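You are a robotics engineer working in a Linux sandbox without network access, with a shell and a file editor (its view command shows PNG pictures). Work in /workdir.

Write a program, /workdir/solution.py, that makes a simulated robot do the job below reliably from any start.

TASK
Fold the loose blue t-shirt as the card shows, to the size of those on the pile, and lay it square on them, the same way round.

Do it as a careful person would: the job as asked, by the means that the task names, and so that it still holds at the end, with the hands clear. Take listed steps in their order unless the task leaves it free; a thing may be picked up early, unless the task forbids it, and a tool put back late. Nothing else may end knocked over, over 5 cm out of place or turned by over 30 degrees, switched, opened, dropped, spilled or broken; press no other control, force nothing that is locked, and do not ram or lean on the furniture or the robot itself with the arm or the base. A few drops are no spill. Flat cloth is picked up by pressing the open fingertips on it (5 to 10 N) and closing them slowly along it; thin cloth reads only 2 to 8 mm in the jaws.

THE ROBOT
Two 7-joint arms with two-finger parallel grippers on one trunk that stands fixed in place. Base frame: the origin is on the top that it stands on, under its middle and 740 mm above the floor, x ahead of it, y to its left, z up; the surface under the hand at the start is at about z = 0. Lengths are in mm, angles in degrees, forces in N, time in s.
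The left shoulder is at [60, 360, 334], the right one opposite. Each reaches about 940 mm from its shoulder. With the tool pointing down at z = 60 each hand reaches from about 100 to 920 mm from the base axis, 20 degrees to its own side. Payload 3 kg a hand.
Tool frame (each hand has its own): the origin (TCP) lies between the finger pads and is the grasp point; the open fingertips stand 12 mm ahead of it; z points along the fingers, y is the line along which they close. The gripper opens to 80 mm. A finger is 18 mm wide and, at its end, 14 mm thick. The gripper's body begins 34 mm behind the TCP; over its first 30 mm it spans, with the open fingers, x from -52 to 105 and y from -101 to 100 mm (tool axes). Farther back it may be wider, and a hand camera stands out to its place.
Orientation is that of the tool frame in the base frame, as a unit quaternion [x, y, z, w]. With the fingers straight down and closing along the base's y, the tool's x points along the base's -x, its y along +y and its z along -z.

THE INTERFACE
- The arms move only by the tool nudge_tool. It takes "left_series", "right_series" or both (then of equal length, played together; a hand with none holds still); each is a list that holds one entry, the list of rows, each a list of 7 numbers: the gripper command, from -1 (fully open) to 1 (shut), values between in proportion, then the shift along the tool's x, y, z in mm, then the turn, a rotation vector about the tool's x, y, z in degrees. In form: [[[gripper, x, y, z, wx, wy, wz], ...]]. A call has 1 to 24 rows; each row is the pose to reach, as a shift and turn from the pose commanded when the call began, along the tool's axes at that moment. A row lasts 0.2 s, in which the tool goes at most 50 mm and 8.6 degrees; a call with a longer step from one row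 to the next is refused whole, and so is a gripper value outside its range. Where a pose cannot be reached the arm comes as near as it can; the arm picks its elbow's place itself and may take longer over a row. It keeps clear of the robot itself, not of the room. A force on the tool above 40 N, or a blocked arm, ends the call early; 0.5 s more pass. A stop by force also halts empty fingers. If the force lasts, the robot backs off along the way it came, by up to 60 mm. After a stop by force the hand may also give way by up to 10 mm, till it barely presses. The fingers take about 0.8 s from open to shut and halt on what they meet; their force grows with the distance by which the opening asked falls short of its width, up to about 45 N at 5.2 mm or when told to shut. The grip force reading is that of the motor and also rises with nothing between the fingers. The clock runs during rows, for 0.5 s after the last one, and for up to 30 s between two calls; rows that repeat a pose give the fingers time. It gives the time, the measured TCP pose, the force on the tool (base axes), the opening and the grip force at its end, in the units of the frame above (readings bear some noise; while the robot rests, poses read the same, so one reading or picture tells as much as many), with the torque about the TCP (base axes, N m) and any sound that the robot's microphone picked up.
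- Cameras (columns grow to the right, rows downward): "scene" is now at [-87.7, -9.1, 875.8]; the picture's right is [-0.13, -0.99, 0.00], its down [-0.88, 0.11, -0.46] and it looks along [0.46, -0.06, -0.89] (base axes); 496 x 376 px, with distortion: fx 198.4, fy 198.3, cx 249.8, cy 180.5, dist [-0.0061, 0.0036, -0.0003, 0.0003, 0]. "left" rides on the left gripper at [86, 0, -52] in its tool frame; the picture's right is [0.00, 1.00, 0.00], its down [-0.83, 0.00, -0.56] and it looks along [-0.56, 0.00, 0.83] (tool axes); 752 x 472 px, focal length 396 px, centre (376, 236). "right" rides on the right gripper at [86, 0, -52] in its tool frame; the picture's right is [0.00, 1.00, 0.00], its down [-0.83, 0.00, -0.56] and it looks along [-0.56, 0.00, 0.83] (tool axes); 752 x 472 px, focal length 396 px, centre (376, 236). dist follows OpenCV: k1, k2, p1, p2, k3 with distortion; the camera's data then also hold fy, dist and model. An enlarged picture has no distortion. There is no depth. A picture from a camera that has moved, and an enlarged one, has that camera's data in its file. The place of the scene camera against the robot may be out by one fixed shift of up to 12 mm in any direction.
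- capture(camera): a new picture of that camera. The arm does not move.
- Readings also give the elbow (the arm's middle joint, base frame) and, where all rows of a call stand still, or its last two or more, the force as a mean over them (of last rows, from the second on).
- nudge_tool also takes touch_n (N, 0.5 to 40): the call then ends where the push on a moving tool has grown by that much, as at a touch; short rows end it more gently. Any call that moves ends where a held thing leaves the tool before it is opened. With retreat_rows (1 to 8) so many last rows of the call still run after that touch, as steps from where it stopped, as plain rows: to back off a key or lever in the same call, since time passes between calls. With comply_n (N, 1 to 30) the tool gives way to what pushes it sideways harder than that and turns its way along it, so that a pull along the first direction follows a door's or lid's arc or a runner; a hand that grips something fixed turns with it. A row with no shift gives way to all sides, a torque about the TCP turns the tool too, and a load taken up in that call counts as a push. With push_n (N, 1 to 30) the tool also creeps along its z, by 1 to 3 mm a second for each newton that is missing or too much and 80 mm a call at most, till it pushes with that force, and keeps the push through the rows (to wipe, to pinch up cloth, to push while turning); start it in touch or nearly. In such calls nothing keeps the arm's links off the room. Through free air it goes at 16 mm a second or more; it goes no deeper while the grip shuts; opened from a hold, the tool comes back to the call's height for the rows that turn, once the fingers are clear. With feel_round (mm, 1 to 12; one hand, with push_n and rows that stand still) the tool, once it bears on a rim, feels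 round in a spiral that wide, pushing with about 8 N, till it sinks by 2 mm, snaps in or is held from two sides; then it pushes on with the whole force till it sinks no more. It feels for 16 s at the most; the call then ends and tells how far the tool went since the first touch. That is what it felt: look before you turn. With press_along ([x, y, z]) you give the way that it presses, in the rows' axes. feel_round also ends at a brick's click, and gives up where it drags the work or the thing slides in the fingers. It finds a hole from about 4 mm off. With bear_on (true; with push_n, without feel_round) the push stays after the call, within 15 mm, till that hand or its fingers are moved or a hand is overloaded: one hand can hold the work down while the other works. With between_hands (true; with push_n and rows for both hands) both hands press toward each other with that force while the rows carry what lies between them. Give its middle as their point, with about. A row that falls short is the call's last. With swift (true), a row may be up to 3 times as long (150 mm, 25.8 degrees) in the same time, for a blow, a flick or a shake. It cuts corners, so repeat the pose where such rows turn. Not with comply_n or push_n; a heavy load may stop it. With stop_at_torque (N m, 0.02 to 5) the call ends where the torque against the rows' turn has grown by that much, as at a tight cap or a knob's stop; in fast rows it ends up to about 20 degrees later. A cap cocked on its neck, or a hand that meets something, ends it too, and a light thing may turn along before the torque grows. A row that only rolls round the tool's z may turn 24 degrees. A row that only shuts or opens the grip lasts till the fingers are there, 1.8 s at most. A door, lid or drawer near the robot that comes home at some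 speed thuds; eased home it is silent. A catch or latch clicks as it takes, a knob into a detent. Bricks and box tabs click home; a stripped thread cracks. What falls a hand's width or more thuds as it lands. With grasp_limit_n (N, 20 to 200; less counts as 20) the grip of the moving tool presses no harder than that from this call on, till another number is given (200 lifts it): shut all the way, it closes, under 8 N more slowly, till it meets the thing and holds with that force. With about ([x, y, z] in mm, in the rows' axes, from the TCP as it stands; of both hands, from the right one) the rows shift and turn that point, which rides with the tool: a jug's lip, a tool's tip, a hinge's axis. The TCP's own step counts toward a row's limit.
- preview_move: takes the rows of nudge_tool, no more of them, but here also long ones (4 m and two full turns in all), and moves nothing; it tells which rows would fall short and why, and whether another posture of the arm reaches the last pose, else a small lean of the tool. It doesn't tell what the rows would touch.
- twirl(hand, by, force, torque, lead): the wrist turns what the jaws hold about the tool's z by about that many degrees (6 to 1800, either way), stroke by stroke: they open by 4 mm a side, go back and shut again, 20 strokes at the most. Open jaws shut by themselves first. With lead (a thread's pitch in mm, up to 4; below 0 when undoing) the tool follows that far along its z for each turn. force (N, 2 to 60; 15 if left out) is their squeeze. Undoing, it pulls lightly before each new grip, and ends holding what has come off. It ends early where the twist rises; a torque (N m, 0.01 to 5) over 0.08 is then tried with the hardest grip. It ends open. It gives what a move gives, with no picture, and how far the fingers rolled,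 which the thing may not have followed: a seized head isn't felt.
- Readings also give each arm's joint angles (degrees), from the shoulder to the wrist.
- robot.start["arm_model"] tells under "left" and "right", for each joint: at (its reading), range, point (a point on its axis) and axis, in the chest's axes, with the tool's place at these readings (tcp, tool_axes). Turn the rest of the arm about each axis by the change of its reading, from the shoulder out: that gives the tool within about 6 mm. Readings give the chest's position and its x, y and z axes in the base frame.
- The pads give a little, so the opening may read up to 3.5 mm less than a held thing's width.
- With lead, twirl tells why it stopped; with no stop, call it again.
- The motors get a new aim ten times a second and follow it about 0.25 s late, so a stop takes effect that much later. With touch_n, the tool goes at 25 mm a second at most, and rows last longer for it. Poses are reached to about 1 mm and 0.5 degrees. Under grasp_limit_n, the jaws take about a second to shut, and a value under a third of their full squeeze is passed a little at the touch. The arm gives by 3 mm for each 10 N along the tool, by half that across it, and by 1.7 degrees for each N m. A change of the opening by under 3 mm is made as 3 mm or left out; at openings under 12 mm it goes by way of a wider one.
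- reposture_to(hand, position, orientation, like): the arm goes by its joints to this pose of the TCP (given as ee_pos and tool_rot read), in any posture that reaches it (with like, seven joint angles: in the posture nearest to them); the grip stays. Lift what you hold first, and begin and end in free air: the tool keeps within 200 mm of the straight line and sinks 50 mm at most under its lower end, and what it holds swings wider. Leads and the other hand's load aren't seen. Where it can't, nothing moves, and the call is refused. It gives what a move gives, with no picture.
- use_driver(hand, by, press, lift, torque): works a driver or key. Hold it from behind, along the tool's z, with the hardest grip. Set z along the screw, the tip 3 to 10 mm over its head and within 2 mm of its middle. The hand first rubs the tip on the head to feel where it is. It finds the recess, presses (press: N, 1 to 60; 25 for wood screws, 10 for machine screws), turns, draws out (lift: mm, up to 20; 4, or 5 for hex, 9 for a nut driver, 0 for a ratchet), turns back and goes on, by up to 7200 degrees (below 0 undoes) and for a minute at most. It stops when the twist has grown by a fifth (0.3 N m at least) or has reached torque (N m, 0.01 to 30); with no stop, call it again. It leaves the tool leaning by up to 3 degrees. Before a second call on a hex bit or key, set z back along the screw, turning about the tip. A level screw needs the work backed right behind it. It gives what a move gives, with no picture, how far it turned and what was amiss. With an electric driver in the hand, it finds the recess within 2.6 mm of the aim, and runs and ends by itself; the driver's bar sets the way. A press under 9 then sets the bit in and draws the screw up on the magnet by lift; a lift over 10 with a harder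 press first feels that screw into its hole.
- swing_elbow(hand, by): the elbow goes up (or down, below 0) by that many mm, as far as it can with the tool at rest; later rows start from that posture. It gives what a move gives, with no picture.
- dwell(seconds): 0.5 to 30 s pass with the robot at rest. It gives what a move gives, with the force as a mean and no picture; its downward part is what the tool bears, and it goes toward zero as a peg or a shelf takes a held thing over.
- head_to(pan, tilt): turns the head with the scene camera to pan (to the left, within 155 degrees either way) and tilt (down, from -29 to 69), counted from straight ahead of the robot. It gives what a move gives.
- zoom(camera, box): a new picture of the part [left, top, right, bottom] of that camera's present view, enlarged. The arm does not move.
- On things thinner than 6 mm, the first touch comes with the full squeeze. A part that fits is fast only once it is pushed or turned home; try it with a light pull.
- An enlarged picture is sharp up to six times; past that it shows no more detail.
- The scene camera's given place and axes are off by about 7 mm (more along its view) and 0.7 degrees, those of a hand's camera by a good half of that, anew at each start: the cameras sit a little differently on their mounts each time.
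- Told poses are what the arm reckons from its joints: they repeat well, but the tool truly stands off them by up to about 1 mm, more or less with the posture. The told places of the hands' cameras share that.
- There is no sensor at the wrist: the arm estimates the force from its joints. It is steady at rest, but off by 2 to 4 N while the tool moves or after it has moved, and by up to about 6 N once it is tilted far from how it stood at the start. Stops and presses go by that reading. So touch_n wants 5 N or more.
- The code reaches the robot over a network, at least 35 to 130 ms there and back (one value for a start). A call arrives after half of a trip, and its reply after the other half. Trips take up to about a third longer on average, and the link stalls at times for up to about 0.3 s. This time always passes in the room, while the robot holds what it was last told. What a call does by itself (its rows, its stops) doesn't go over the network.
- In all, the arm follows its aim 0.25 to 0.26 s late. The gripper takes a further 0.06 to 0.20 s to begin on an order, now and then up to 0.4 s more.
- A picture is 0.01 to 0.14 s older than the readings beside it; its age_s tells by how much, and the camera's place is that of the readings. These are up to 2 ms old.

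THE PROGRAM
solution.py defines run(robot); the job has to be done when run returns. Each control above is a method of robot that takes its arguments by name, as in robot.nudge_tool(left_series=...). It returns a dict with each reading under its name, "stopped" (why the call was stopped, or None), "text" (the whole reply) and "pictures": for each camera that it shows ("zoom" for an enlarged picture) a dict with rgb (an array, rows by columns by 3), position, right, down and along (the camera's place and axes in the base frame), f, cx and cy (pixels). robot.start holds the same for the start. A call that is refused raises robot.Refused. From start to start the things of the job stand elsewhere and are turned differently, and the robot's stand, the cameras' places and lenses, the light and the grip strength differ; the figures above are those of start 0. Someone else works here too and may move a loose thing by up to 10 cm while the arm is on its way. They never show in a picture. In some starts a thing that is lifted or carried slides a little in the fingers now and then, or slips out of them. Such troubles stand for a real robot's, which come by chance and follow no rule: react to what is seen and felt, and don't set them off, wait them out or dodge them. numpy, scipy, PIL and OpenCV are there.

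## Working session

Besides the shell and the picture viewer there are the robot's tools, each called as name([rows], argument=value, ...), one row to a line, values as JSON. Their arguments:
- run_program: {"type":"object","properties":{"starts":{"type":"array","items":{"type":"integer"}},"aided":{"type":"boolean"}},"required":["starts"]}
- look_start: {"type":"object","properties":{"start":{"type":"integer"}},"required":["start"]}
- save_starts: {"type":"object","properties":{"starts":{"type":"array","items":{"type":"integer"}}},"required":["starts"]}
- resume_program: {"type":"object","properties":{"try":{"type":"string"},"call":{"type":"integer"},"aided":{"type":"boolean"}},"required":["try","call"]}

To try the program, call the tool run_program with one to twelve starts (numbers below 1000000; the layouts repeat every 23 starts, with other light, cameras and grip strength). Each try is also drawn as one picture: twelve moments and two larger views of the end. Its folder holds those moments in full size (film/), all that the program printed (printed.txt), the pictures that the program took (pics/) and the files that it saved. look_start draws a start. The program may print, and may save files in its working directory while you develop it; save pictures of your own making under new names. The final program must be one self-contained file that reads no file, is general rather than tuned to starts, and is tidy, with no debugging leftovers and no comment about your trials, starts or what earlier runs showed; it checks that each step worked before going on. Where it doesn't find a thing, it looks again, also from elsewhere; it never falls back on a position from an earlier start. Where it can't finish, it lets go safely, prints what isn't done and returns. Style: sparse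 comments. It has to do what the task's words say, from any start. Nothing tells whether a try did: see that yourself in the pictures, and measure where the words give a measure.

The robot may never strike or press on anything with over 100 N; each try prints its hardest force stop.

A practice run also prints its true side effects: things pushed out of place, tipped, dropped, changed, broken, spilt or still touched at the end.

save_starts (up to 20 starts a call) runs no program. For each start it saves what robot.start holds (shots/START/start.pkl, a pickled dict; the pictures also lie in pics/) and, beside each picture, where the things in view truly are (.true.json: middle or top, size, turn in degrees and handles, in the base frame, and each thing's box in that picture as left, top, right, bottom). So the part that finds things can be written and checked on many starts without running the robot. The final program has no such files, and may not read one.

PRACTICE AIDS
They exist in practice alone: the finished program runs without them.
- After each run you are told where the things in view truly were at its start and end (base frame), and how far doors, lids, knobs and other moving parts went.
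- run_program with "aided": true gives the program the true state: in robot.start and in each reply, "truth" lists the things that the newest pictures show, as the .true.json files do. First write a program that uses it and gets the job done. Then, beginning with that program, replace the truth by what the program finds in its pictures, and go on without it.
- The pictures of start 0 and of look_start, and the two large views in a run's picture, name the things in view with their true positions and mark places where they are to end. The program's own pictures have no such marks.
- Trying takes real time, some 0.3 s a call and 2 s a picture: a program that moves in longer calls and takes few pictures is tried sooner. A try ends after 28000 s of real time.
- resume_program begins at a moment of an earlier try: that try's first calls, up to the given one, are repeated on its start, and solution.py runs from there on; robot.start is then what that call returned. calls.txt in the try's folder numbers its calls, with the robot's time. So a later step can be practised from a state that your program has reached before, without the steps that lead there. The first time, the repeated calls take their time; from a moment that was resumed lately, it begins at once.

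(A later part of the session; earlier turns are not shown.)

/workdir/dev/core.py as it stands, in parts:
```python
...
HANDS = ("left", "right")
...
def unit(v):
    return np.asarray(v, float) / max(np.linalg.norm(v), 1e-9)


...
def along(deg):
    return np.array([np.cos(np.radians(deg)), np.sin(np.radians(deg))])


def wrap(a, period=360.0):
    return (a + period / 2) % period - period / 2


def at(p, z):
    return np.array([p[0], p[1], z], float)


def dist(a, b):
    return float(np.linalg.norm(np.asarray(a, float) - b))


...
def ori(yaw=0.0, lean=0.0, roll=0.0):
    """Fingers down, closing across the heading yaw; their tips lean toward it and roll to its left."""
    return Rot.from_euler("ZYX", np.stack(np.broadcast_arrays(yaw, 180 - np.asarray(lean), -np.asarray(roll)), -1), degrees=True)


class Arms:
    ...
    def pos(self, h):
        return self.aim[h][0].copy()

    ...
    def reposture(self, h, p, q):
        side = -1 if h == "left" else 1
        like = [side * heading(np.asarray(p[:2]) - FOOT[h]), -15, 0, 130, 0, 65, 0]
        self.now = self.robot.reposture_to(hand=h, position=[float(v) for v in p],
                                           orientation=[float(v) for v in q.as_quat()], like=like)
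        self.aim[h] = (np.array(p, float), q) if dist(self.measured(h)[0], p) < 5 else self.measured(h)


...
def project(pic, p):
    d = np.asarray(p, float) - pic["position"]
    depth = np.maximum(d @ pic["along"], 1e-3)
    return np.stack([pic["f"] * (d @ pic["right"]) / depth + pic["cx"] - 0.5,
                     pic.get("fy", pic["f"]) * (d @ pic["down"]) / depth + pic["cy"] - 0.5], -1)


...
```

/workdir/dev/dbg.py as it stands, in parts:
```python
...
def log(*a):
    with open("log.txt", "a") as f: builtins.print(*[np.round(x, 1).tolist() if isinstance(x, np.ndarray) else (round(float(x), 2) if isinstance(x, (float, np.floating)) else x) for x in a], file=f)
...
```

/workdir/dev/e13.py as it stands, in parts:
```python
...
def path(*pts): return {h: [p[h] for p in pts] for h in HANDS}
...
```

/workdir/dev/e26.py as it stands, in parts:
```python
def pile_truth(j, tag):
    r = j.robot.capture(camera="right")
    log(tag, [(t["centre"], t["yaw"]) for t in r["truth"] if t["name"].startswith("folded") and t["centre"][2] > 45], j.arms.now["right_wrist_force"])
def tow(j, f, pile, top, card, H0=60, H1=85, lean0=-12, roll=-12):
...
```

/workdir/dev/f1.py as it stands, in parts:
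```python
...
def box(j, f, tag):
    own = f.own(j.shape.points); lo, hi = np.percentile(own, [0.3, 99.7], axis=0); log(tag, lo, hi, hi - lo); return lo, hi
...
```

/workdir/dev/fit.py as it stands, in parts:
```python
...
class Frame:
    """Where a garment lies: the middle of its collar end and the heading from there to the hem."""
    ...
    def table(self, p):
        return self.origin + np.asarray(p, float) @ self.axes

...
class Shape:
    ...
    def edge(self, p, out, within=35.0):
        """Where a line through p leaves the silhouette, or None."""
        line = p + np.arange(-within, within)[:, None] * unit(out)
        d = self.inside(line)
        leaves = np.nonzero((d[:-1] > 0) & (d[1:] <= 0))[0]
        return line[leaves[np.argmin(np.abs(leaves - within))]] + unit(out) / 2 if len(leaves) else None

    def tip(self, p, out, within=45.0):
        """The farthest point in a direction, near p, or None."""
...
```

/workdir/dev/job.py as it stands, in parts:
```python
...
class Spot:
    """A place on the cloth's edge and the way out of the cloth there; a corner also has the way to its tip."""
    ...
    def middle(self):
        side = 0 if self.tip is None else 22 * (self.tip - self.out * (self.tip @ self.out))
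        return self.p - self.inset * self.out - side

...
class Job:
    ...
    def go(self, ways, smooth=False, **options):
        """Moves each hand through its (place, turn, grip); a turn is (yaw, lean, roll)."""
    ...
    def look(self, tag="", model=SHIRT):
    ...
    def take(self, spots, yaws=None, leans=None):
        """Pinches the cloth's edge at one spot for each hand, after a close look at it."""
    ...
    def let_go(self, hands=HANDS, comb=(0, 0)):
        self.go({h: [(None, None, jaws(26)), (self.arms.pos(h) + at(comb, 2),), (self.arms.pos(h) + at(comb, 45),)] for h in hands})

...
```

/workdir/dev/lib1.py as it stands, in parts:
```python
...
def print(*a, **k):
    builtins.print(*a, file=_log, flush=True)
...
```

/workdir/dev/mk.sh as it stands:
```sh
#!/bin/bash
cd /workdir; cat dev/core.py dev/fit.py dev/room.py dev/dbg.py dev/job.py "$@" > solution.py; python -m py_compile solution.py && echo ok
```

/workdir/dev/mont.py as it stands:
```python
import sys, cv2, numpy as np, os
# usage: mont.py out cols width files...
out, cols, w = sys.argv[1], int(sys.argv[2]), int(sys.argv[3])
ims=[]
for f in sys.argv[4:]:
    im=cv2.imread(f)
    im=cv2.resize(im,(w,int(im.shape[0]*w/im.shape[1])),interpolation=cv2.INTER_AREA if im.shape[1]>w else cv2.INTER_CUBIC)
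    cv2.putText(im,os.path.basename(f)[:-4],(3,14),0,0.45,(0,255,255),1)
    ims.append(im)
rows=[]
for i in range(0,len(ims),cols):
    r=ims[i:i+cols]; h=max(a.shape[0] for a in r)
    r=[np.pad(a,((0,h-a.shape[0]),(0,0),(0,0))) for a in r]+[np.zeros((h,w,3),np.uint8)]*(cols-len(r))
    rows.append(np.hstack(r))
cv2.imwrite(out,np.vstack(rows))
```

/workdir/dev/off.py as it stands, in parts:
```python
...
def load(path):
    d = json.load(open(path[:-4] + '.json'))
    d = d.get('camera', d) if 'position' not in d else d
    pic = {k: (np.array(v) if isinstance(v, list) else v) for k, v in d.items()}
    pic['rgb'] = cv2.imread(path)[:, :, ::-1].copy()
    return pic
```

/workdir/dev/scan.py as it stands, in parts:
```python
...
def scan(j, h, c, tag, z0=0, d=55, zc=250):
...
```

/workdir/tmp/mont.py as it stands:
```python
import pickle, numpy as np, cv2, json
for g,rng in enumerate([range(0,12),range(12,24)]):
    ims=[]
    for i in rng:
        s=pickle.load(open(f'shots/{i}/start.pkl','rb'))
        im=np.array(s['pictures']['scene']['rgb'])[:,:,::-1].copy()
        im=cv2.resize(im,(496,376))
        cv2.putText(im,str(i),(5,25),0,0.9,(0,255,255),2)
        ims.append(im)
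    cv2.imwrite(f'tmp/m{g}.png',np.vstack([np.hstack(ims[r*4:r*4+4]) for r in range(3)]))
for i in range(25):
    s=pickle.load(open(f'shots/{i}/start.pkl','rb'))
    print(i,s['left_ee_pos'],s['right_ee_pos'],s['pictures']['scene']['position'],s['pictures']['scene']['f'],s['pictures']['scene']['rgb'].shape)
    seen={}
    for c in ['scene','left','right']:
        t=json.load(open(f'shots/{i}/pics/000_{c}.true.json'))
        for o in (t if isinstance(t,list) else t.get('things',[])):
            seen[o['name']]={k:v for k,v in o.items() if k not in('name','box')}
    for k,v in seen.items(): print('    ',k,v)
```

View /workdir/tmp/m.png

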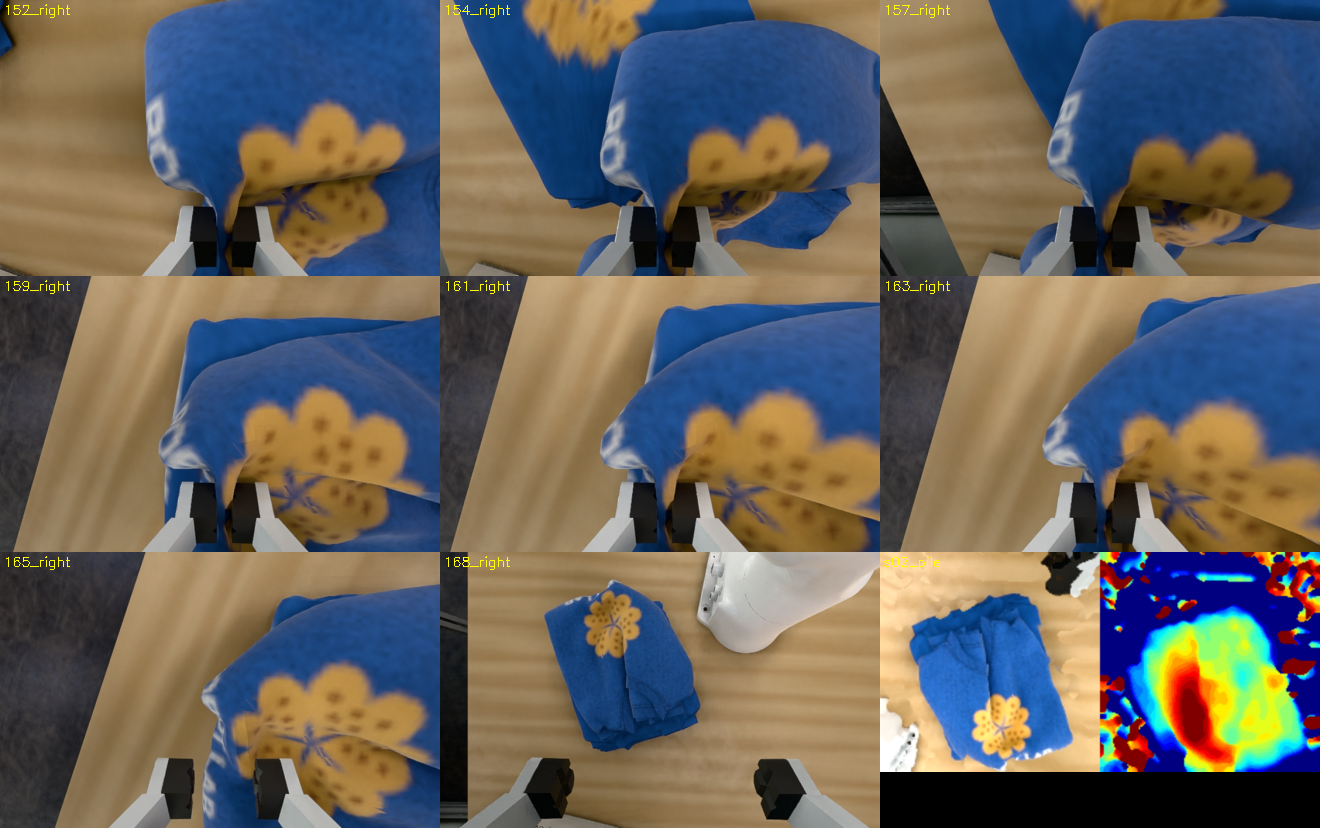

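```bash
cd /workdir; cat > dev/e27.py <<'EOF'
def run(robot):
    j = Job(robot); a = j.arms; j.turns["left"] = (0, -27, 0); j.look("a", None)
    f = Frame((200, -10), -1); lo, hi = box(j, f, "package")
    s = Spot(j.shape.edge(f.table([(lo[0] + hi[0]) / 2, hi[1]]), f.down), f.down, inset=8, opening=36, thick=9)
    j.go({"left": ([480, 400, 500], (0, 0, 0))})
    a.reposture("right", at(s.middle(), 260), ori(f.heading + 90, -12))
    j.take({"right": s}, {"right": {f.heading + 90: 0}}, -12)
    p = a.pos("right")[:2]; axle = p - 150 * f.down; way = [(at(p, 34),)]
    for t in [0] * 5 + list(range(-5, -151, -10)):
        axle = axle + along(t) * (20 if t == 0 else 19)
        way.append((at(axle + 150 * along(t), 34), (t + 90, -12 if t > -120 else -24, 0)))
    j.go({"right": way}, step=30); j.let_go(["right"], comb=along(-150) * 8)
    j.look("b", None)
EOF
dev/mk.sh dev/tow.py dev/f1.py dev/f2.py dev/scan.py dev/e27.py; python - <<'EOF'
import json,glob,numpy as np
for k in range(23):
    T={}
    for f in glob.glob(f'/workdir/shots/{k}/pics/*.true.json'):
        for t in json.load(open(f))['things']:
            if t['name'] not in T or t['centre'][2]>T[t['name']]['centre'][2]: T[t['name']]=t
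    c=T.get('folding card'); p=T.get('folded blue t-shirt'); s=f"{k:2d} "
    if p: s+=f"pile {p['centre'][:2]} top {p['foot_top_z'][1]} hd {p['yaw']+90:.0f} "
    if c:
        a=np.radians(c['yaw']); u=np.array([np.cos(a),np.sin(a)]); n=np.array([-u[1],u[0]])
        cs=[np.array(c['centre'][:2])+i*u*c['size'][0]/2+j*n*c['size'][1]/2 for i in(1,-1) for j in (1,-1)]
        F=np.array([60,-360]); d=np.abs((F-c['centre'][:2])@np.array([u,n]).T)-np.array(c['size'][:2])/2
        near=sorted(cs,key=lambda q:q[0]-q[1])[0]
        s+=f"card {c['centre'][:2]} yaw {c['yaw']} size {c['size']} nearleft {near.round()} gap {np.linalg.norm(np.maximum(d,0))-85:.0f}"
    print(s)
EOF
```

```text
ok
 0 pile [20.0, -588.0] top 22.0 hd -3 card [467.0, -567.0] yaw -100.0 size [420.0, 193.0, 265.0] nearleft [ 408. -343.] gap 255
 1 pile [181.0, -579.0] top 62.0 hd 19 card [557.0, -654.0] yaw -104.0 size [420.0, 193.0, 265.0] nearleft [ 514. -427.] gap 372
 2 pile [196.0, -602.0] top 62.0 hd -25 card [561.0, -699.0] yaw -85.0 size [420.0, 193.0, 265.0] nearleft [ 447. -498.] gap 326
 3 card [517.0, -724.0] yaw -96.0 size [420.0, 193.0, 265.0] nearleft [ 443. -505.] gap 325
 4 pile [178.0, -621.0] top 62.0 hd 4 card [510.0, -578.0] yaw -101.0 size [420.0, 193.0, 265.0] nearleft [ 455. -353.] gap 302
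 5 pile [164.0, -570.0] top 62.0 hd 18 card [504.0, -673.0] yaw -81.0 size [420.0, 193.0, 265.0] nearleft [ 376. -481.] gap 253
 6 pile [186.0, -565.0] top 62.0 hd -7 card [481.0, -546.0] yaw -95.0 size [420.0, 193.0, 265.0] nearleft [ 403. -328.] gap 254
 7 pile [102.0, -571.0] top 62.0 hd 14 card [458.0, -596.0] yaw -72.0 size [420.0, 193.0, 265.0] nearleft [ 301. -426.] gap 165
 8 pile [156.0, -581.0] top 62.0 hd -21 card [576.0, -477.0] yaw -101.0 size [420.0, 193.0, 265.0] nearleft [ 521. -252.] gap 347
 9 card [499.0, -550.0] yaw -104.0 size [420.0, 193.0, 265.0] nearleft [ 456. -323.] gap 290
10 pile [262.0, -539.0] top 62.0 hd 15 card [598.0, -687.0] yaw -92.0 size [420.0, 193.0, 265.0] nearleft [ 509. -474.] gap 378
11 pile [121.0, -580.0] top 62.0 hd -13 card [478.0, -441.0] yaw -94.0 size [420.0, 193.0, 265.0] nearleft [ 396. -225.] gap 241
12 pile [52.0, -650.0] top 62.0 hd -19 card [428.0, -698.0] yaw -110.0 size [420.0, 193.0, 265.0] nearleft [ 409. -468.] gap 280
13 card [488.0, -672.0] yaw -98.0 size [420.0, 193.0, 265.0] nearleft [ 422. -451.] gap 288
14 pile [185.0, -584.0] top 62.0 hd 13 card [530.0, -482.0] yaw -78.0 size [420.0, 193.0, 265.0] nearleft [ 392. -297.] gap 253
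15 pile [104.0, -620.0] top 62.0 hd 9 card [440.0, -700.0] yaw -107.0 size [420.0, 193.0, 265.0] nearleft [ 409. -471.] gap 281
16 pile [110.0, -585.0] top 62.0 hd 2 card [513.0, -591.0] yaw -95.0 size [420.0, 193.0, 265.0] nearleft [ 435. -373.] gap 290
17 pile [145.0, -617.0] top 62.0 hd -7 card [566.0, -611.0] yaw -79.0 size [420.0, 193.0, 265.0] nearleft [ 431. -423.] gap 292
18 pile [63.0, -584.0] top 62.0 hd 4 card [524.0, -536.0] yaw -99.0 size [420.0, 193.0, 265.0] nearleft [ 462. -313.] gap 304
19 pile [155.0, -707.0] top 62.0 hd 19 card [572.0, -538.0] yaw -95.0 size [420.0, 193.0, 265.0] nearleft [ 494. -320.] gap 344
20 pile [167.0, -591.0] top 62.0 hd -3 card [499.0, -607.0] yaw -106.0 size [420.0, 193.0, 265.0] nearleft [ 464. -379.] gap 309
21 pile [159.0, -588.0] top 62.0 hd -18 card [569.0, -498.0] yaw -81.0 size [420.0, 193.0, 265.0] nearleft [ 441. -306.] gap 300
22 pile [258.0, -662.0] top 62.0 hd 9 card [612.0, -715.0] yaw -91.0 size [420.0, 193.0, 265.0] nearleft [ 519. -503.] gap 396
```

resume_program(try="034_start1", call=104, aided=true)

```text
start 1: the program crashed; ended at 261 s after 13 calls; force stops 0; side effects: none; picture: runs/038_start1/film.png
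truly, at the start (base frame, mm): blue t-shirt middle [180.0, -105.0, 26.0], its own corners (two of the hem, then the upper outer ends) [[121.0, -112.0, 6.0], [159.0, -74.0, 2.0], [181.0, -140.0, 1.0], [219.0, 36.0, 7.0]], the middle of its top edge [229.0, -79.0, 2.0], 20% lying open; folding card middle [557.0, -654.0, 133.0], turned -104.0 degrees; folded blue t-shirt middle [181.0, -579.0, 52.0], turned -71.0 degrees
truly, at the end (base frame, mm): blue t-shirt middle [362.0, -231.0, 14.0], its own corners (two of the hem, then the upper outer ends) [[458.0, -130.0, 11.0], [493.0, -207.0, 16.0], [377.0, -271.0, 9.0], [322.0, -182.0, 9.0]], the middle of its top edge [450.0, -197.0, 7.0], 28% lying open; folded blue t-shirt middle [181.0, -579.0, 52.0], turned -71.0 degrees; folded blue t-shirt middle [192.0, -576.0, 31.0], turned -70.0 degrees; folded blue t-shirt middle [185.0, -570.0, 10.0], turned -73.0 degrees
Traceback (most recent call last):
  File "solution.py", line 664, in run
    j.look("b", None)
    ~~~~~~^^^^^^^^^^^
  File "solution.py", line 429, in look
    self.park()
    ~~~~~~~~~^^
  File "solution.py", line 423, in park
    self.go(ways)
    ~~~~~~~^^^^^^
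  File "solution.py", line 414, in go
    raise Trouble("a move fell short")
<run_path>.Trouble: a move fell short
```

```bash
cd /workdir && d=$(ls -d runs/* | tail -1); cat $d/log.txt; tail -3 $d/calls.txt; python dev/mont.py tmp/m.png 2 510 $d/v0*png
```

```text
   truth [[183, -41, 9], [196, 41, 14], [320, 39, 9], [324, -73, 9], [188, -7, 8]] open 0.27 top 43.0
package [-115.6, -34.9] [109.5, 197.4] [225.1, 232.3]
  take right [380.8, -16.2] [89.0, -12.0, 0.0] 56.0
  fine right [14.0, 14.0] [10.5, 14.1]
  pinch 248.9 {'right': ([391.3, -1.9, 21.3], 2.3, -0.7)}
261.3 SHORT left [478.6, 400.1, 500.1] aim [432.0, 70.0, 620.0] [5.1, -24.7, -8.2, 118.9, -3.6, 86.0, -2.0] 
261.3 SHORT right [266.3, -292.6, 89.1] aim [380.0, -400.0, 420.0] [121.5, 57.5, -93.3, 173.6, 84.2, 81.9, 3.4] 
115 257.1 s nudge_tool
116 260.2 s nudge_tool
117 261.3 s nudge_tool
```

View /workdir/tmp/m.png

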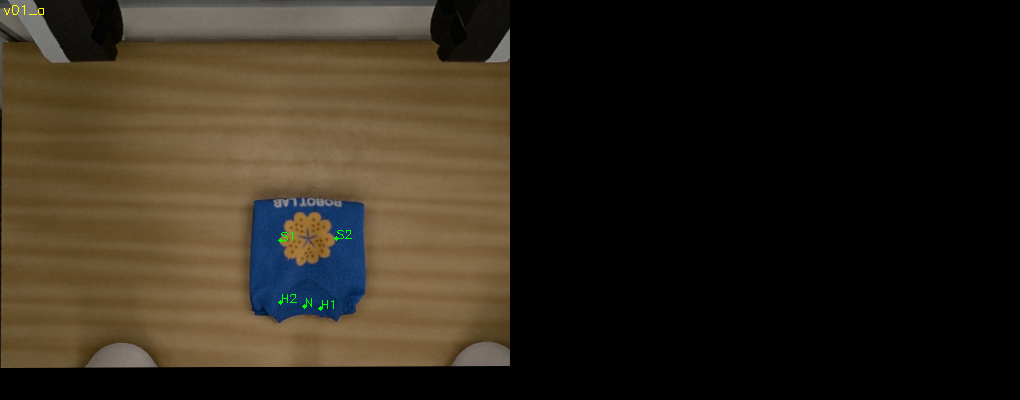

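```bash
cd /workdir && python - <<'EOF'
s=open('dev/job.py').read()
s=s.replace('''        self.go(ways)
        for h in HANDS:
            if abs(self.arms.now[h + "_joint angles"][2]) > 45:''','''        try:
            self.go(ways)
        except Trouble:
            pass
        for h in HANDS:
            self.turns[h] = places[h][1]
            if abs(self.arms.now[h + "_joint angles"][2]) > 45 or dist(self.arms.pos(h), places[h][0]) > 5:''')
open('dev/job.py','w').write(s)
EOF
cat > dev/e28.py <<'EOF'
def pile_truth(j, tag):
    r = j.robot.capture(camera="right")
    log(tag, [(t["centre"], t["yaw"]) for t in r["truth"] if t["name"].startswith("folded") and t["centre"][2] > 45], j.arms.now["right_wrist_force"])
def run(robot):
    j = Job(robot); a = j.arms
    a.reposture("right", [330, -330, 300], ori(0, -10)); j.look("a", None)
    P = j.shape.points; (c, (w, l), ang) = cv2.minAreaRect(P.astype(np.float32)); hd = wrap(ang + 150, 90) - 150
    f = Frame(c, hd); lo, hi = box(j, f, "package"); log(f.origin, f.heading)
    pile = Frame((181, -579), 19); top = 62
    out = unit(f.down + f.side)
    s = Spot(j.shape.tip(f.table(hi), out), out, out, inset=20, opening=44, thick=6)
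    j.take({"right": s}, {"right": {f.heading + 45 + 90: 0}}, -24)
    p = a.pos("right")[:2]; goal = pile.table([-107 + 14, -122 + 14]); log(p, goal)
    mid = goal - 300 * along(pile.heading - 180 + 42)
    way = [(at(p, 40),), (at(p + out * 15, top + 35),)] + [(at(mid + (goal - mid) * t, top + 42),) for t in (0.25, 0.5, 0.75, 0.92)] + [(at(goal, top + 28),)]
    for part in (way[:3], way[3:4], way[4:5], way[5:]):
        j.go({"right": part}, step=30); pile_truth(j, a.pos("right"))
    j.let_go(["right"], comb=out * 10); pile_truth(j, "free")
    j.go({"right": (at(a.pos("right"), 300),)})
    scan(j, "right", pile.origin + [20, 0], "pile", 62, zc=330); pile_truth(j, "end")
EOF
dev/mk.sh dev/tow.py dev/f1.py dev/f2.py dev/scan.py dev/e28.py
```

```text
ok
```

resume_program(try="038_start1", call=116, aided=true)

```text
start 1: the program ran to its end; ended at 292 s after 28 calls; force stops 0; side effects: none; picture: runs/039_start1/film.png
truly, at the start (base frame, mm): blue t-shirt middle [180.0, -105.0, 26.0], its own corners (two of the hem, then the upper outer ends) [[121.0, -112.0, 6.0], [159.0, -74.0, 2.0], [181.0, -140.0, 1.0], [219.0, 36.0, 7.0]], the middle of its top edge [229.0, -79.0, 2.0], 20% lying open; folding card middle [557.0, -654.0, 133.0], turned -104.0 degrees; folded blue t-shirt middle [181.0, -579.0, 52.0], turned -71.0 degrees
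truly, at the end (base frame, mm): blue t-shirt middle [145.0, -580.0, 71.0], its own corners (two of the hem, then the upper outer ends) [[242.0, -474.0, 73.0], [276.0, -565.0, 76.0], [157.0, -622.0, 73.0], [103.0, -517.0, 65.0]], the middle of its top edge [236.0, -548.0, 68.0], 31% lying open; folded blue t-shirt middle [175.0, -598.0, 52.0], turned -66.0 degrees; folded blue t-shirt middle [192.0, -577.0, 31.0], turned -70.0 degrees; folded blue t-shirt middle [185.0, -571.0, 10.0], turned -73.0 degrees
```

```bash
cd /workdir && d=$(ls -d runs/* | tail -1); cat $d/log.txt; python dev/mont.py tmp/m.png 3 440 $d/v01*png $(ls $d/pics/*right.png | tail -11 | head -7) $d/s0*png
```

```text
   truth [[458, -130, 11], [493, -207, 16], [377, -271, 9], [322, -182, 9], [450, -197, 7]] open 0.28 top 50.0
package [-102.9, -126.9] [103.7, 123.5] [206.6, 250.4]
[361.2, -242.1] -149.28
  take right [309.8, -359.9] [-14.3, -24.0, 0.0] -35.46
  fine right [14.0, 24.0] [18.0, 10.0]
  pinch 275.8 {'right': ([329.0, -349.9, 21.8], 6.1, 11.5)}
[327.8, -349.9] [109.2, -702.1]
[218.2, -505.3, 104.0] [([181.0, -579.0, 52.0], -71.0)] [2.2, -0.1, -1.5]
[181.9, -570.9, 104.0] [([181.0, -580.0, 52.0], -71.0)] [2.7, 0.4, -0.8]
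[145.5, -636.5, 104.0] [([176.0, -595.0, 52.0], -67.0)] [1.0, -0.1, -2.6]
[109.2, -702.1, 90.0] [([175.0, -598.0, 52.0], -66.0)] [1.5, -0.1, -0.9]
free [([175.0, -598.0, 52.0], -66.0)] [0.9, -0.1, -1.3]
scan pile [4.0, 14.0, 20.0, 24.0, 30.0, 34.0, 36.0] truth top 96.0
end [([175.0, -598.0, 52.0], -66.0)] [2.8, -1.5, -0.6]
```

View /workdir/tmp/m.png

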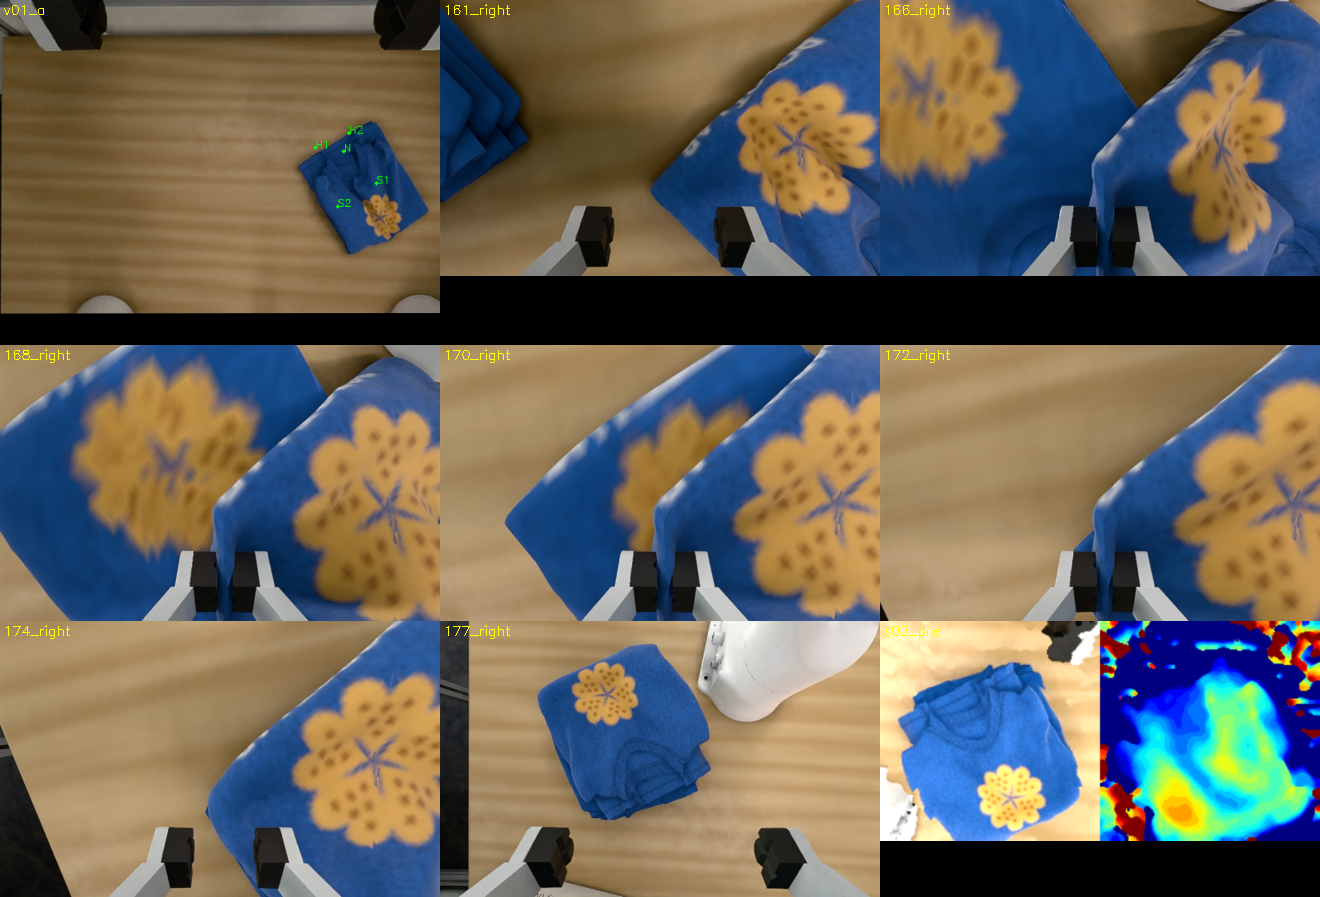

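```bash
cd /workdir; cat dev/off.py; cat > tmp/t6.py <<'EOF'
import sys,pickle; sys.path.insert(0,'dev')
from off import *
exec(open('dev/scan.py').read())
d=sys.argv[1]; pics=pickle.load(open(d+'/scan_pile.pkl','rb'))
c=np.array([float(v) for v in sys.argv[2:4]]); hd=float(sys.argv[4]); z=float(sys.argv[5])
f=Frame(c,hd); g=np.arange(190,-190,-0.75); own=np.stack(np.meshgrid(g,g)[::1],-1); xy=f.table(own)
out=[]
for p in (pics[0],pics[2]):
    im=cv2.remap(np.asarray(p['rgb']),project(p,np.dstack([xy,np.full(xy.shape[:2],z)])).astype(np.float32),None,cv2.INTER_CUBIC)
    im=np.clip(im[:,:,::-1]*1.7,0,255).astype(np.uint8).copy()
    cv2.rectangle(im,(int((190-107)/.75),int((190-122)/.75)),(int((190+107)/.75),int((190+122)/.75)),(0,255,255),1); out.append(im)
cv2.imwrite('tmp/m.png',np.hstack(out))
EOF
python tmp/t6.py runs/039_start1 175 -598 24 72
```

```text
import json, sys, glob
exec(open("/workdir/dev/core.py").read()); exec(open("/workdir/dev/fit.py").read()); exec(open("/workdir/dev/room.py").read())
def load(path):
    d = json.load(open(path[:-4] + '.json'))
    d = d.get('camera', d) if 'position' not in d else d
    pic = {k: (np.array(v) if isinstance(v, list) else v) for k, v in d.items()}
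    pic['rgb'] = cv2.imread(path)[:, :, ::-1].copy()
    return pic
```

View /workdir/tmp/m.png

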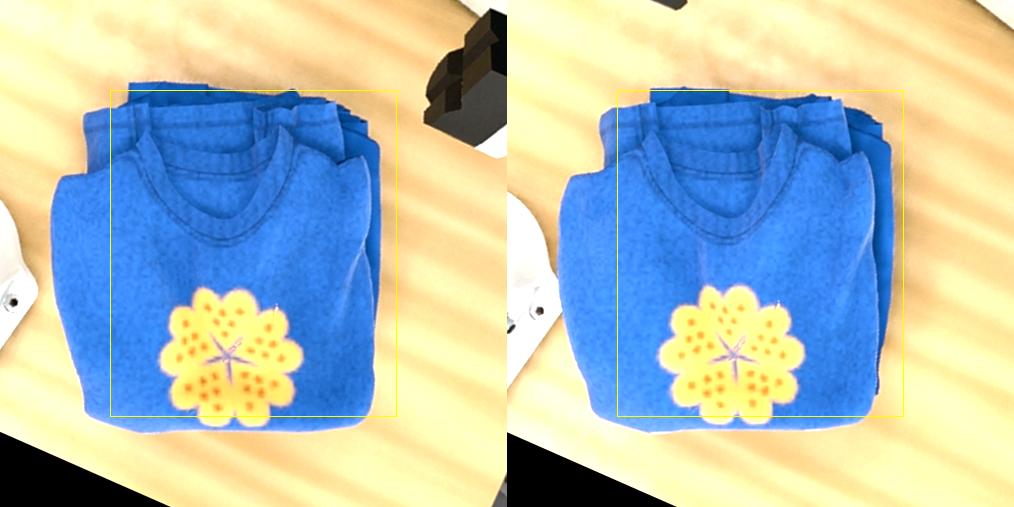

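```bash
cd /workdir && sed -i 's/top + 35/top + 60/; s/top + 42),) for t in (0.25, 0.5, 0.75, 0.92)/top + z),) for t, z in ((0.25, 85), (0.5, 95), (0.75, 85), (0.92, 50))/' dev/e28.py && dev/mk.sh dev/tow.py dev/f1.py dev/f2.py dev/scan.py dev/e28.py
```

```text
ok
```

resume_program(try="038_start1", call=116, aided=true)

```text
start 1: the program ran to its end; ended at 302 s after 28 calls; force stops 0; side effects: none; picture: runs/040_start1/film.png
truly, at the start (base frame, mm): blue t-shirt middle [180.0, -105.0, 26.0], its own corners (two of the hem, then the upper outer ends) [[121.0, -112.0, 6.0], [159.0, -74.0, 2.0], [181.0, -140.0, 1.0], [219.0, 36.0, 7.0]], the middle of its top edge [229.0, -79.0, 2.0], 20% lying open; folding card middle [557.0, -654.0, 133.0], turned -104.0 degrees; folded blue t-shirt middle [181.0, -579.0, 52.0], turned -71.0 degrees
truly, at the end (base frame, mm): blue t-shirt middle [146.0, -579.0, 74.0], its own corners (two of the hem, then the upper outer ends) [[248.0, -478.0, 74.0], [273.0, -560.0, 77.0], [158.0, -622.0, 73.0], [107.0, -514.0, 71.0]], the middle of its top edge [237.0, -545.0, 68.0], 31% lying open; folded blue t-shirt middle [180.0, -583.0, 52.0], turned -70.0 degrees; folded blue t-shirt middle [192.0, -576.0, 31.0], turned -70.0 degrees; folded blue t-shirt middle [185.0, -570.0, 10.0], turned -73.0 degrees
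```

```bash
cd /workdir && d=$(ls -d runs/* | tail -1); tail -9 $d/log.txt; python tmp/t6.py $d 179 -583 19 72; cp tmp/m.png tmp/a.png; python dev/mont.py tmp/m.png 3 440 $(ls $d/pics/*right.png | tail -10 | head -4) $d/s0*png tmp/a.png
```

```text
  pinch 280.1 {'right': ([329.7, -350.3, 21.9], 6.8, 8.9)}
[328.2, -349.7] [109.2, -702.1]
[218.2, -505.3, 147.0] [([181.0, -579.0, 52.0], -71.0)] [1.8, -1.8, -1.0]
[181.9, -570.9, 157.0] [([181.0, -579.0, 52.0], -71.0)] [2.0, 0.5, -1.9]
[145.5, -636.5, 147.0] [([180.0, -583.0, 52.0], -70.0)] [1.1, -0.1, -0.8]
[109.2, -702.1, 90.0] [([180.0, -583.0, 52.0], -70.0)] [3.4, 1.3, 1.3]
free [([180.0, -583.0, 52.0], -70.0)] [0.8, -0.1, -0.5]
scan pile [6.0, 14.0, 22.0, 30.0, 36.0, 40.0, 44.0] truth top 105.0
end [([180.0, -583.0, 52.0], -70.0)] [1.3, -2.2, -0.9]
```

View /workdir/tmp/m.png

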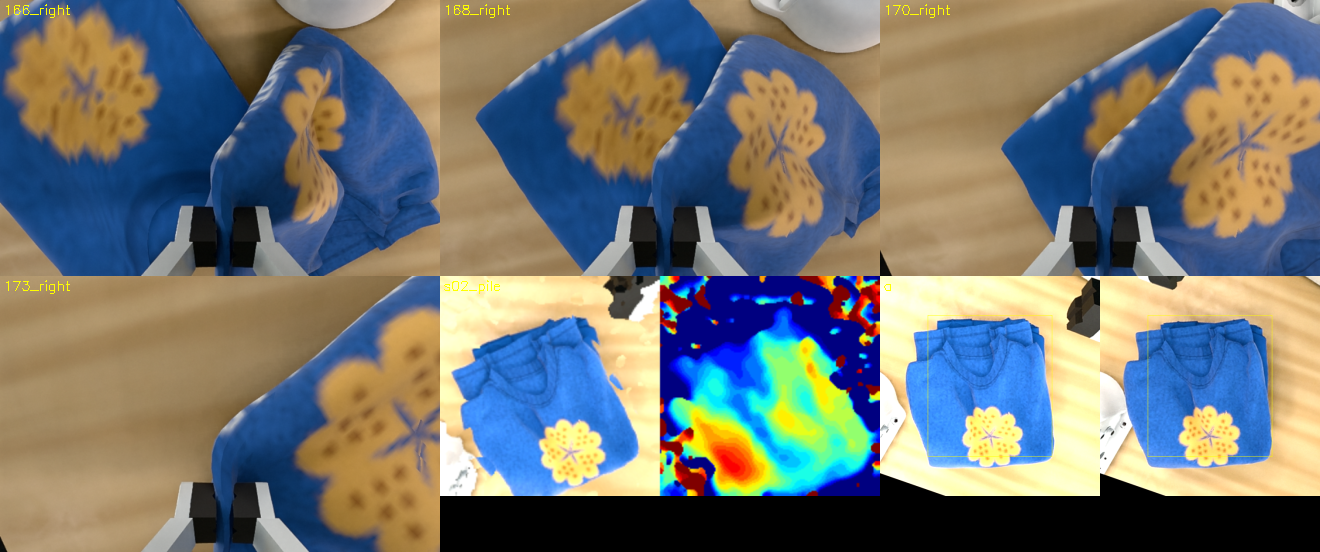

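```bash
cd /workdir
cat > dev/e29.py <<'EOF'
def run(robot):
    j = Job(robot); a = j.arms
    j.go({h: (at(a.pos(h), 430),) for h in HANDS})
    j.go({"left": ([350, 70, 620], (0, -27, 0)), "right": ([270, -400, 500], (0, -5, 0))}, rest=2)
    out = {"over": robot.capture(camera="left"), "card": robot.capture(camera="right")}
    for k, y in enumerate((-540, -660)):
        j.go({"right": ([190, y, 480], (0, -27, 0))}, rest=2); out[f"pile{k}"] = robot.capture(camera="right")
    pickle.dump({k: (list(v["pictures"].values())[0], v["truth"]) for k, v in out.items()}, open("survey.pkl", "wb"))
EOF
dev/mk.sh dev/e29.py
```

```text
ok
```

run_program(starts=[0,1,2,3,4,5,6,7,8,9,10,11], aided=true)

```text
start 0: the program ran to its end; ended at 7 s after 8 calls; force stops 0; side effects: none; picture: runs/041_start0/film.png
truly, at the start (base frame, mm): blue t-shirt middle [185.0, -132.0, 26.0], its own corners (two of the hem, then the upper outer ends) [[127.0, -147.0, 6.0], [159.0, -104.0, 2.0], [190.0, -166.0, 1.0], [203.0, 13.0, 7.0]], the middle of its top edge [229.0, -99.0, 2.0], 21% lying open; folding card middle [467.0, -567.0, 133.0], turned -100.0 degrees; folded blue t-shirt middle [20.0, -588.0, 10.0], turned -93.0 degrees
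truly, at the end (base frame, mm): blue t-shirt middle [185.0, -132.0, 26.0], its own corners (two of the hem, then the upper outer ends) [[127.0, -147.0, 6.0], [159.0, -104.0, 2.0], [190.0, -166.0, 1.0], [203.0, 13.0, 7.0]], the middle of its top edge [229.0, -99.0, 2.0], 21% lying open

start 1: the program ran to its end; ended at 8 s after 8 calls; force stops 0; side effects: none; picture: runs/041_start1/film.png
truly, at the start (base frame, mm): blue t-shirt middle [180.0, -105.0, 26.0], its own corners (two of the hem, then the upper outer ends) [[121.0, -112.0, 6.0], [159.0, -74.0, 2.0], [181.0, -140.0, 1.0], [219.0, 36.0, 7.0]], the middle of its top edge [229.0, -79.0, 2.0], 20% lying open; folding card middle [557.0, -654.0, 133.0], turned -104.0 degrees; folded blue t-shirt middle [181.0, -579.0, 52.0], turned -71.0 degrees
truly, at the end (base frame, mm): blue t-shirt middle [180.0, -105.0, 26.0], its own corners (two of the hem, then the upper outer ends) [[121.0, -112.0, 6.0], [159.0, -74.0, 2.0], [181.0, -140.0, 1.0], [219.0, 36.0, 7.0]], the middle of its top edge [229.0, -79.0, 2.0], 20% lying open; folded blue t-shirt middle [181.0, -579.0, 52.0], turned -71.0 degrees

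start 2: the program ran to its end; ended at 7 s after 8 calls; force stops 0; side effects: none; picture: runs/041_start2/film.png
truly, at the start (base frame, mm): blue t-shirt middle [162.0, -129.0, 26.0], its own corners (two of the hem, then the upper outer ends) [[120.0, -173.0, 6.0], [126.0, -119.0, 2.0], [184.0, -156.0, 1.0], [101.0, 4.0, 7.0]], the middle of its top edge [183.0, -78.0, 2.0], 20% lying open; folding card middle [561.0, -699.0, 133.0], turned -85.0 degrees; folded blue t-shirt middle [196.0, -602.0, 52.0], turned -115.0 degrees; folded blue t-shirt middle [203.0, -606.0, 31.0], turned -114.0 degrees; folded blue t-shirt middle [200.0, -597.0, 10.0], turned -116.0 degrees
truly, at the end (base frame, mm): blue t-shirt middle [162.0, -129.0, 26.0], its own corners (two of the hem, then the upper outer ends) [[120.0, -173.0, 6.0], [126.0, -119.0, 2.0], [184.0, -156.0, 1.0], [101.0, 4.0, 7.0]], the middle of its top edge [183.0, -78.0, 2.0], 20% lying open; folded blue t-shirt middle [196.0, -602.0, 52.0], turned -115.0 degrees

start 3: the program ran to its end; ended at 8 s after 8 calls; force stops 0; side effects: none; picture: runs/041_start3/film.png
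truly, at the start (base frame, mm): blue t-shirt middle [170.0, -114.0, 26.0], its own corners (two of the hem, then the upper outer ends) [[118.0, -143.0, 6.0], [140.0, -94.0, 2.0], [184.0, -147.0, 1.0], [155.0, 31.0, 7.0]], the middle of its top edge [207.0, -72.0, 2.0], 20% lying open; folding card middle [517.0, -724.0, 133.0], turned -96.0 degrees
truly, at the end (base frame, mm): blue t-shirt middle [170.0, -114.0, 26.0], its own corners (two of the hem, then the upper outer ends) [[118.0, -143.0, 6.0], [140.0, -94.0, 2.0], [184.0, -147.0, 1.0], [155.0, 31.0, 7.0]], the middle of its top edge [207.0, -72.0, 2.0], 20% lying open; folded blue t-shirt middle [145.0, -583.0, 52.0], turned -103.0 degrees

start 4: the program ran to its end; ended at 7 s after 8 calls; force stops 0; side effects: none; picture: runs/041_start4/film.png
truly, at the start (base frame, mm): blue t-shirt middle [244.0, -152.0, 26.0], its own corners (two of the hem, then the upper outer ends) [[192.0, -182.0, 6.0], [212.0, -132.0, 2.0], [258.0, -184.0, 1.0], [223.0, -8.0, 7.0]], the middle of its top edge [278.0, -109.0, 2.0], 21% lying open; folding card middle [510.0, -578.0, 133.0], turned -101.0 degrees; folded blue t-shirt middle [178.0, -621.0, 52.0], turned -86.0 degrees
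truly, at the end (base frame, mm): blue t-shirt middle [244.0, -152.0, 26.0], its own corners (two of the hem, then the upper outer ends) [[192.0, -182.0, 6.0], [212.0, -132.0, 2.0], [258.0, -184.0, 1.0], [223.0, -8.0, 7.0]], the middle of its top edge [278.0, -109.0, 2.0], 21% lying open; folded blue t-shirt middle [178.0, -621.0, 52.0], turned -86.0 degrees

start 5: the program ran to its end; ended at 8 s after 8 calls; force stops 0; side effects: none; picture: runs/041_start5/film.png
truly, at the start (base frame, mm): blue t-shirt middle [238.0, -140.0, 26.0], its own corners (two of the hem, then the upper outer ends) [[182.0, -161.0, 6.0], [211.0, -115.0, 2.0], [247.0, -174.0, 1.0], [243.0, 6.0, 7.0]], the middle of its top edge [280.0, -104.0, 2.0], 20% lying open; folded blue t-shirt middle [164.0, -570.0, 52.0], turned -72.0 degrees; folded blue t-shirt middle [175.0, -566.0, 31.0], turned -71.0 degrees; folding card middle [504.0, -673.0, 133.0], turned -81.0 degrees
truly, at the end (base frame, mm): blue t-shirt middle [238.0, -140.0, 26.0], its own corners (two of the hem, then the upper outer ends) [[182.0, -161.0, 6.0], [211.0, -115.0, 2.0], [247.0, -174.0, 1.0], [243.0, 6.0, 7.0]], the middle of its top edge [280.0, -104.0, 2.0], 20% lying open; folded blue t-shirt middle [164.0, -570.0, 52.0], turned -72.0 degrees

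start 6: the program ran to its end; ended at 7 s after 8 calls; force stops 0; side effects: none; picture: runs/041_start6/film.png
truly, at the start (base frame, mm): blue t-shirt middle [225.0, -174.0, 26.0], its own corners (two of the hem, then the upper outer ends) [[166.0, -184.0, 6.0], [202.0, -144.0, 2.0], [227.0, -209.0, 1.0], [255.0, -31.0, 7.0]], the middle of its top edge [272.0, -145.0, 2.0], 20% lying open; folding card middle [481.0, -546.0, 133.0], turned -95.0 degrees; folded blue t-shirt middle [186.0, -565.0, 52.0], turned -97.0 degrees; folded blue t-shirt middle [195.0, -572.0, 31.0], turned -96.0 degrees
truly, at the end (base frame, mm): blue t-shirt middle [225.0, -174.0, 26.0], its own corners (two of the hem, then the upper outer ends) [[166.0, -184.0, 6.0], [202.0, -144.0, 2.0], [227.0, -209.0, 1.0], [255.0, -31.0, 7.0]], the middle of its top edge [272.0, -145.0, 2.0], 20% lying open; folded blue t-shirt middle [186.0, -565.0, 52.0], turned -97.0 degrees

start 7: the program ran to its end; ended at 7 s after 8 calls; force stops 0; side effects: none; picture: runs/041_start7/film.png
truly, at the start (base frame, mm): blue t-shirt middle [217.0, -97.0, 26.0], its own corners (two of the hem, then the upper outer ends) [[157.0, -95.0, 6.0], [201.0, -64.0, 2.0], [212.0, -132.0, 1.0], [277.0, 36.0, 7.0]], the middle of its top edge [269.0, -79.0, 2.0], 20% lying open; folding card middle [458.0, -596.0, 133.0], turned -72.0 degrees; folded blue t-shirt middle [102.0, -571.0, 52.0], turned -76.0 degrees; folded blue t-shirt middle [113.0, -565.0, 31.0], turned -75.0 degrees
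truly, at the end (base frame, mm): blue t-shirt middle [217.0, -97.0, 26.0], its own corners (two of the hem, then the upper outer ends) [[157.0, -95.0, 6.0], [201.0, -64.0, 2.0], [212.0, -132.0, 1.0], [277.0, 36.0, 7.0]], the middle of its top edge [269.0, -79.0, 2.0], 20% lying open; folded blue t-shirt middle [102.0, -571.0, 52.0], turned -76.0 degrees

start 8: the program ran to its end; ended at 7 s after 8 calls; force stops 0; side effects: none; picture: runs/041_start8/film.png
truly, at the start (base frame, mm): blue t-shirt middle [191.0, -125.0, 26.0], its own corners (two of the hem, then the upper outer ends) [[132.0, -132.0, 6.0], [170.0, -94.0, 2.0], [192.0, -160.0, 1.0], [229.0, 16.0, 7.0]], the middle of its top edge [240.0, -99.0, 2.0], 20% lying open; folding card middle [576.0, -477.0, 133.0], turned -101.0 degrees; folded blue t-shirt middle [156.0, -581.0, 52.0], turned -111.0 degrees
truly, at the end (base frame, mm): blue t-shirt middle [191.0, -125.0, 26.0], its own corners (two of the hem, then the upper outer ends) [[132.0, -132.0, 6.0], [170.0, -94.0, 2.0], [192.0, -160.0, 1.0], [229.0, 16.0, 7.0]], the middle of its top edge [240.0, -99.0, 2.0], 20% lying open; folded blue t-shirt middle [156.0, -581.0, 52.0], turned -111.0 degrees

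start 9: the program ran to its end; ended at 8 s after 8 calls; force stops 0; side effects: none; picture: runs/041_start9/film.png
truly, at the start (base frame, mm): blue t-shirt middle [191.0, -107.0, 26.0], its own corners (two of the hem, then the upper outer ends) [[138.0, -133.0, 6.0], [161.0, -85.0, 2.0], [203.0, -139.0, 1.0], [181.0, 39.0, 7.0]], the middle of its top edge [229.0, -66.0, 2.0], 21% lying open; folding card middle [499.0, -550.0, 133.0], turned -104.0 degrees
truly, at the end (base frame, mm): blue t-shirt middle [191.0, -107.0, 26.0], its own corners (two of the hem, then the upper outer ends) [[138.0, -133.0, 6.0], [161.0, -85.0, 2.0], [203.0, -139.0, 1.0], [181.0, 39.0, 7.0]], the middle of its top edge [229.0, -66.0, 2.0], 21% lying open

start 10: the program ran to its end; ended at 7 s after 8 calls; force stops 0; side effects: none; picture: runs/041_start10/film.png
truly, at the start (base frame, mm): blue t-shirt middle [167.0, -121.0, 26.0], its own corners (two of the hem, then the upper outer ends) [[113.0, -146.0, 6.0], [137.0, -98.0, 2.0], [178.0, -154.0, 1.0], [159.0, 25.0, 7.0]], the middle of its top edge [205.0, -81.0, 2.0], 20% lying open; folded blue t-shirt middle [262.0, -539.0, 52.0], turned -75.0 degrees; folded blue t-shirt middle [274.0, -533.0, 31.0], turned -74.0 degrees; folded blue t-shirt middle [267.0, -530.0, 10.0], turned -77.0 degrees; folding card middle [598.0, -687.0, 133.0], turned -92.0 degrees
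truly, at the end (base frame, mm): blue t-shirt middle [167.0, -121.0, 26.0], its own corners (two of the hem, then the upper outer ends) [[113.0, -146.0, 6.0], [137.0, -98.0, 2.0], [178.0, -154.0, 1.0], [159.0, 25.0, 7.0]], the middle of its top edge [205.0, -81.0, 2.0], 20% lying open

start 11: the program ran to its end; ended at 8 s after 8 calls; force stops 0; side effects: none; picture: runs/041_start11/film.png
truly, at the start (base frame, mm): blue t-shirt middle [181.0, -12.0, 26.0], its own corners (two of the hem, then the upper outer ends) [[133.0, -46.0, 6.0], [148.0, 5.0, 2.0], [198.0, -42.0, 1.0], [148.0, 130.0, 7.0]], the middle of its top edge [212.0, 34.0, 2.0], 20% lying open; folding card middle [478.0, -441.0, 133.0], turned -94.0 degrees; folded blue t-shirt middle [121.0, -580.0, 52.0], turned -103.0 degrees
truly, at the end (base frame, mm): blue t-shirt middle [181.0, -12.0, 26.0], its own corners (two of the hem, then the upper outer ends) [[133.0, -46.0, 6.0], [148.0, 5.0, 2.0], [198.0, -42.0, 1.0], [148.0, 130.0, 7.0]], the middle of its top edge [212.0, 34.0, 2.0], 20% lying open; folded blue t-shirt middle [121.0, -580.0, 52.0], turned -103.0 degrees
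```

```bash
cd /workdir && python dev/mont.py tmp/m.png 4 380 $(for k in 0 7 9 10 11; do ls runs/041_start$k/pics/*.png | tail -4; done)
```

```text
(no output)
```

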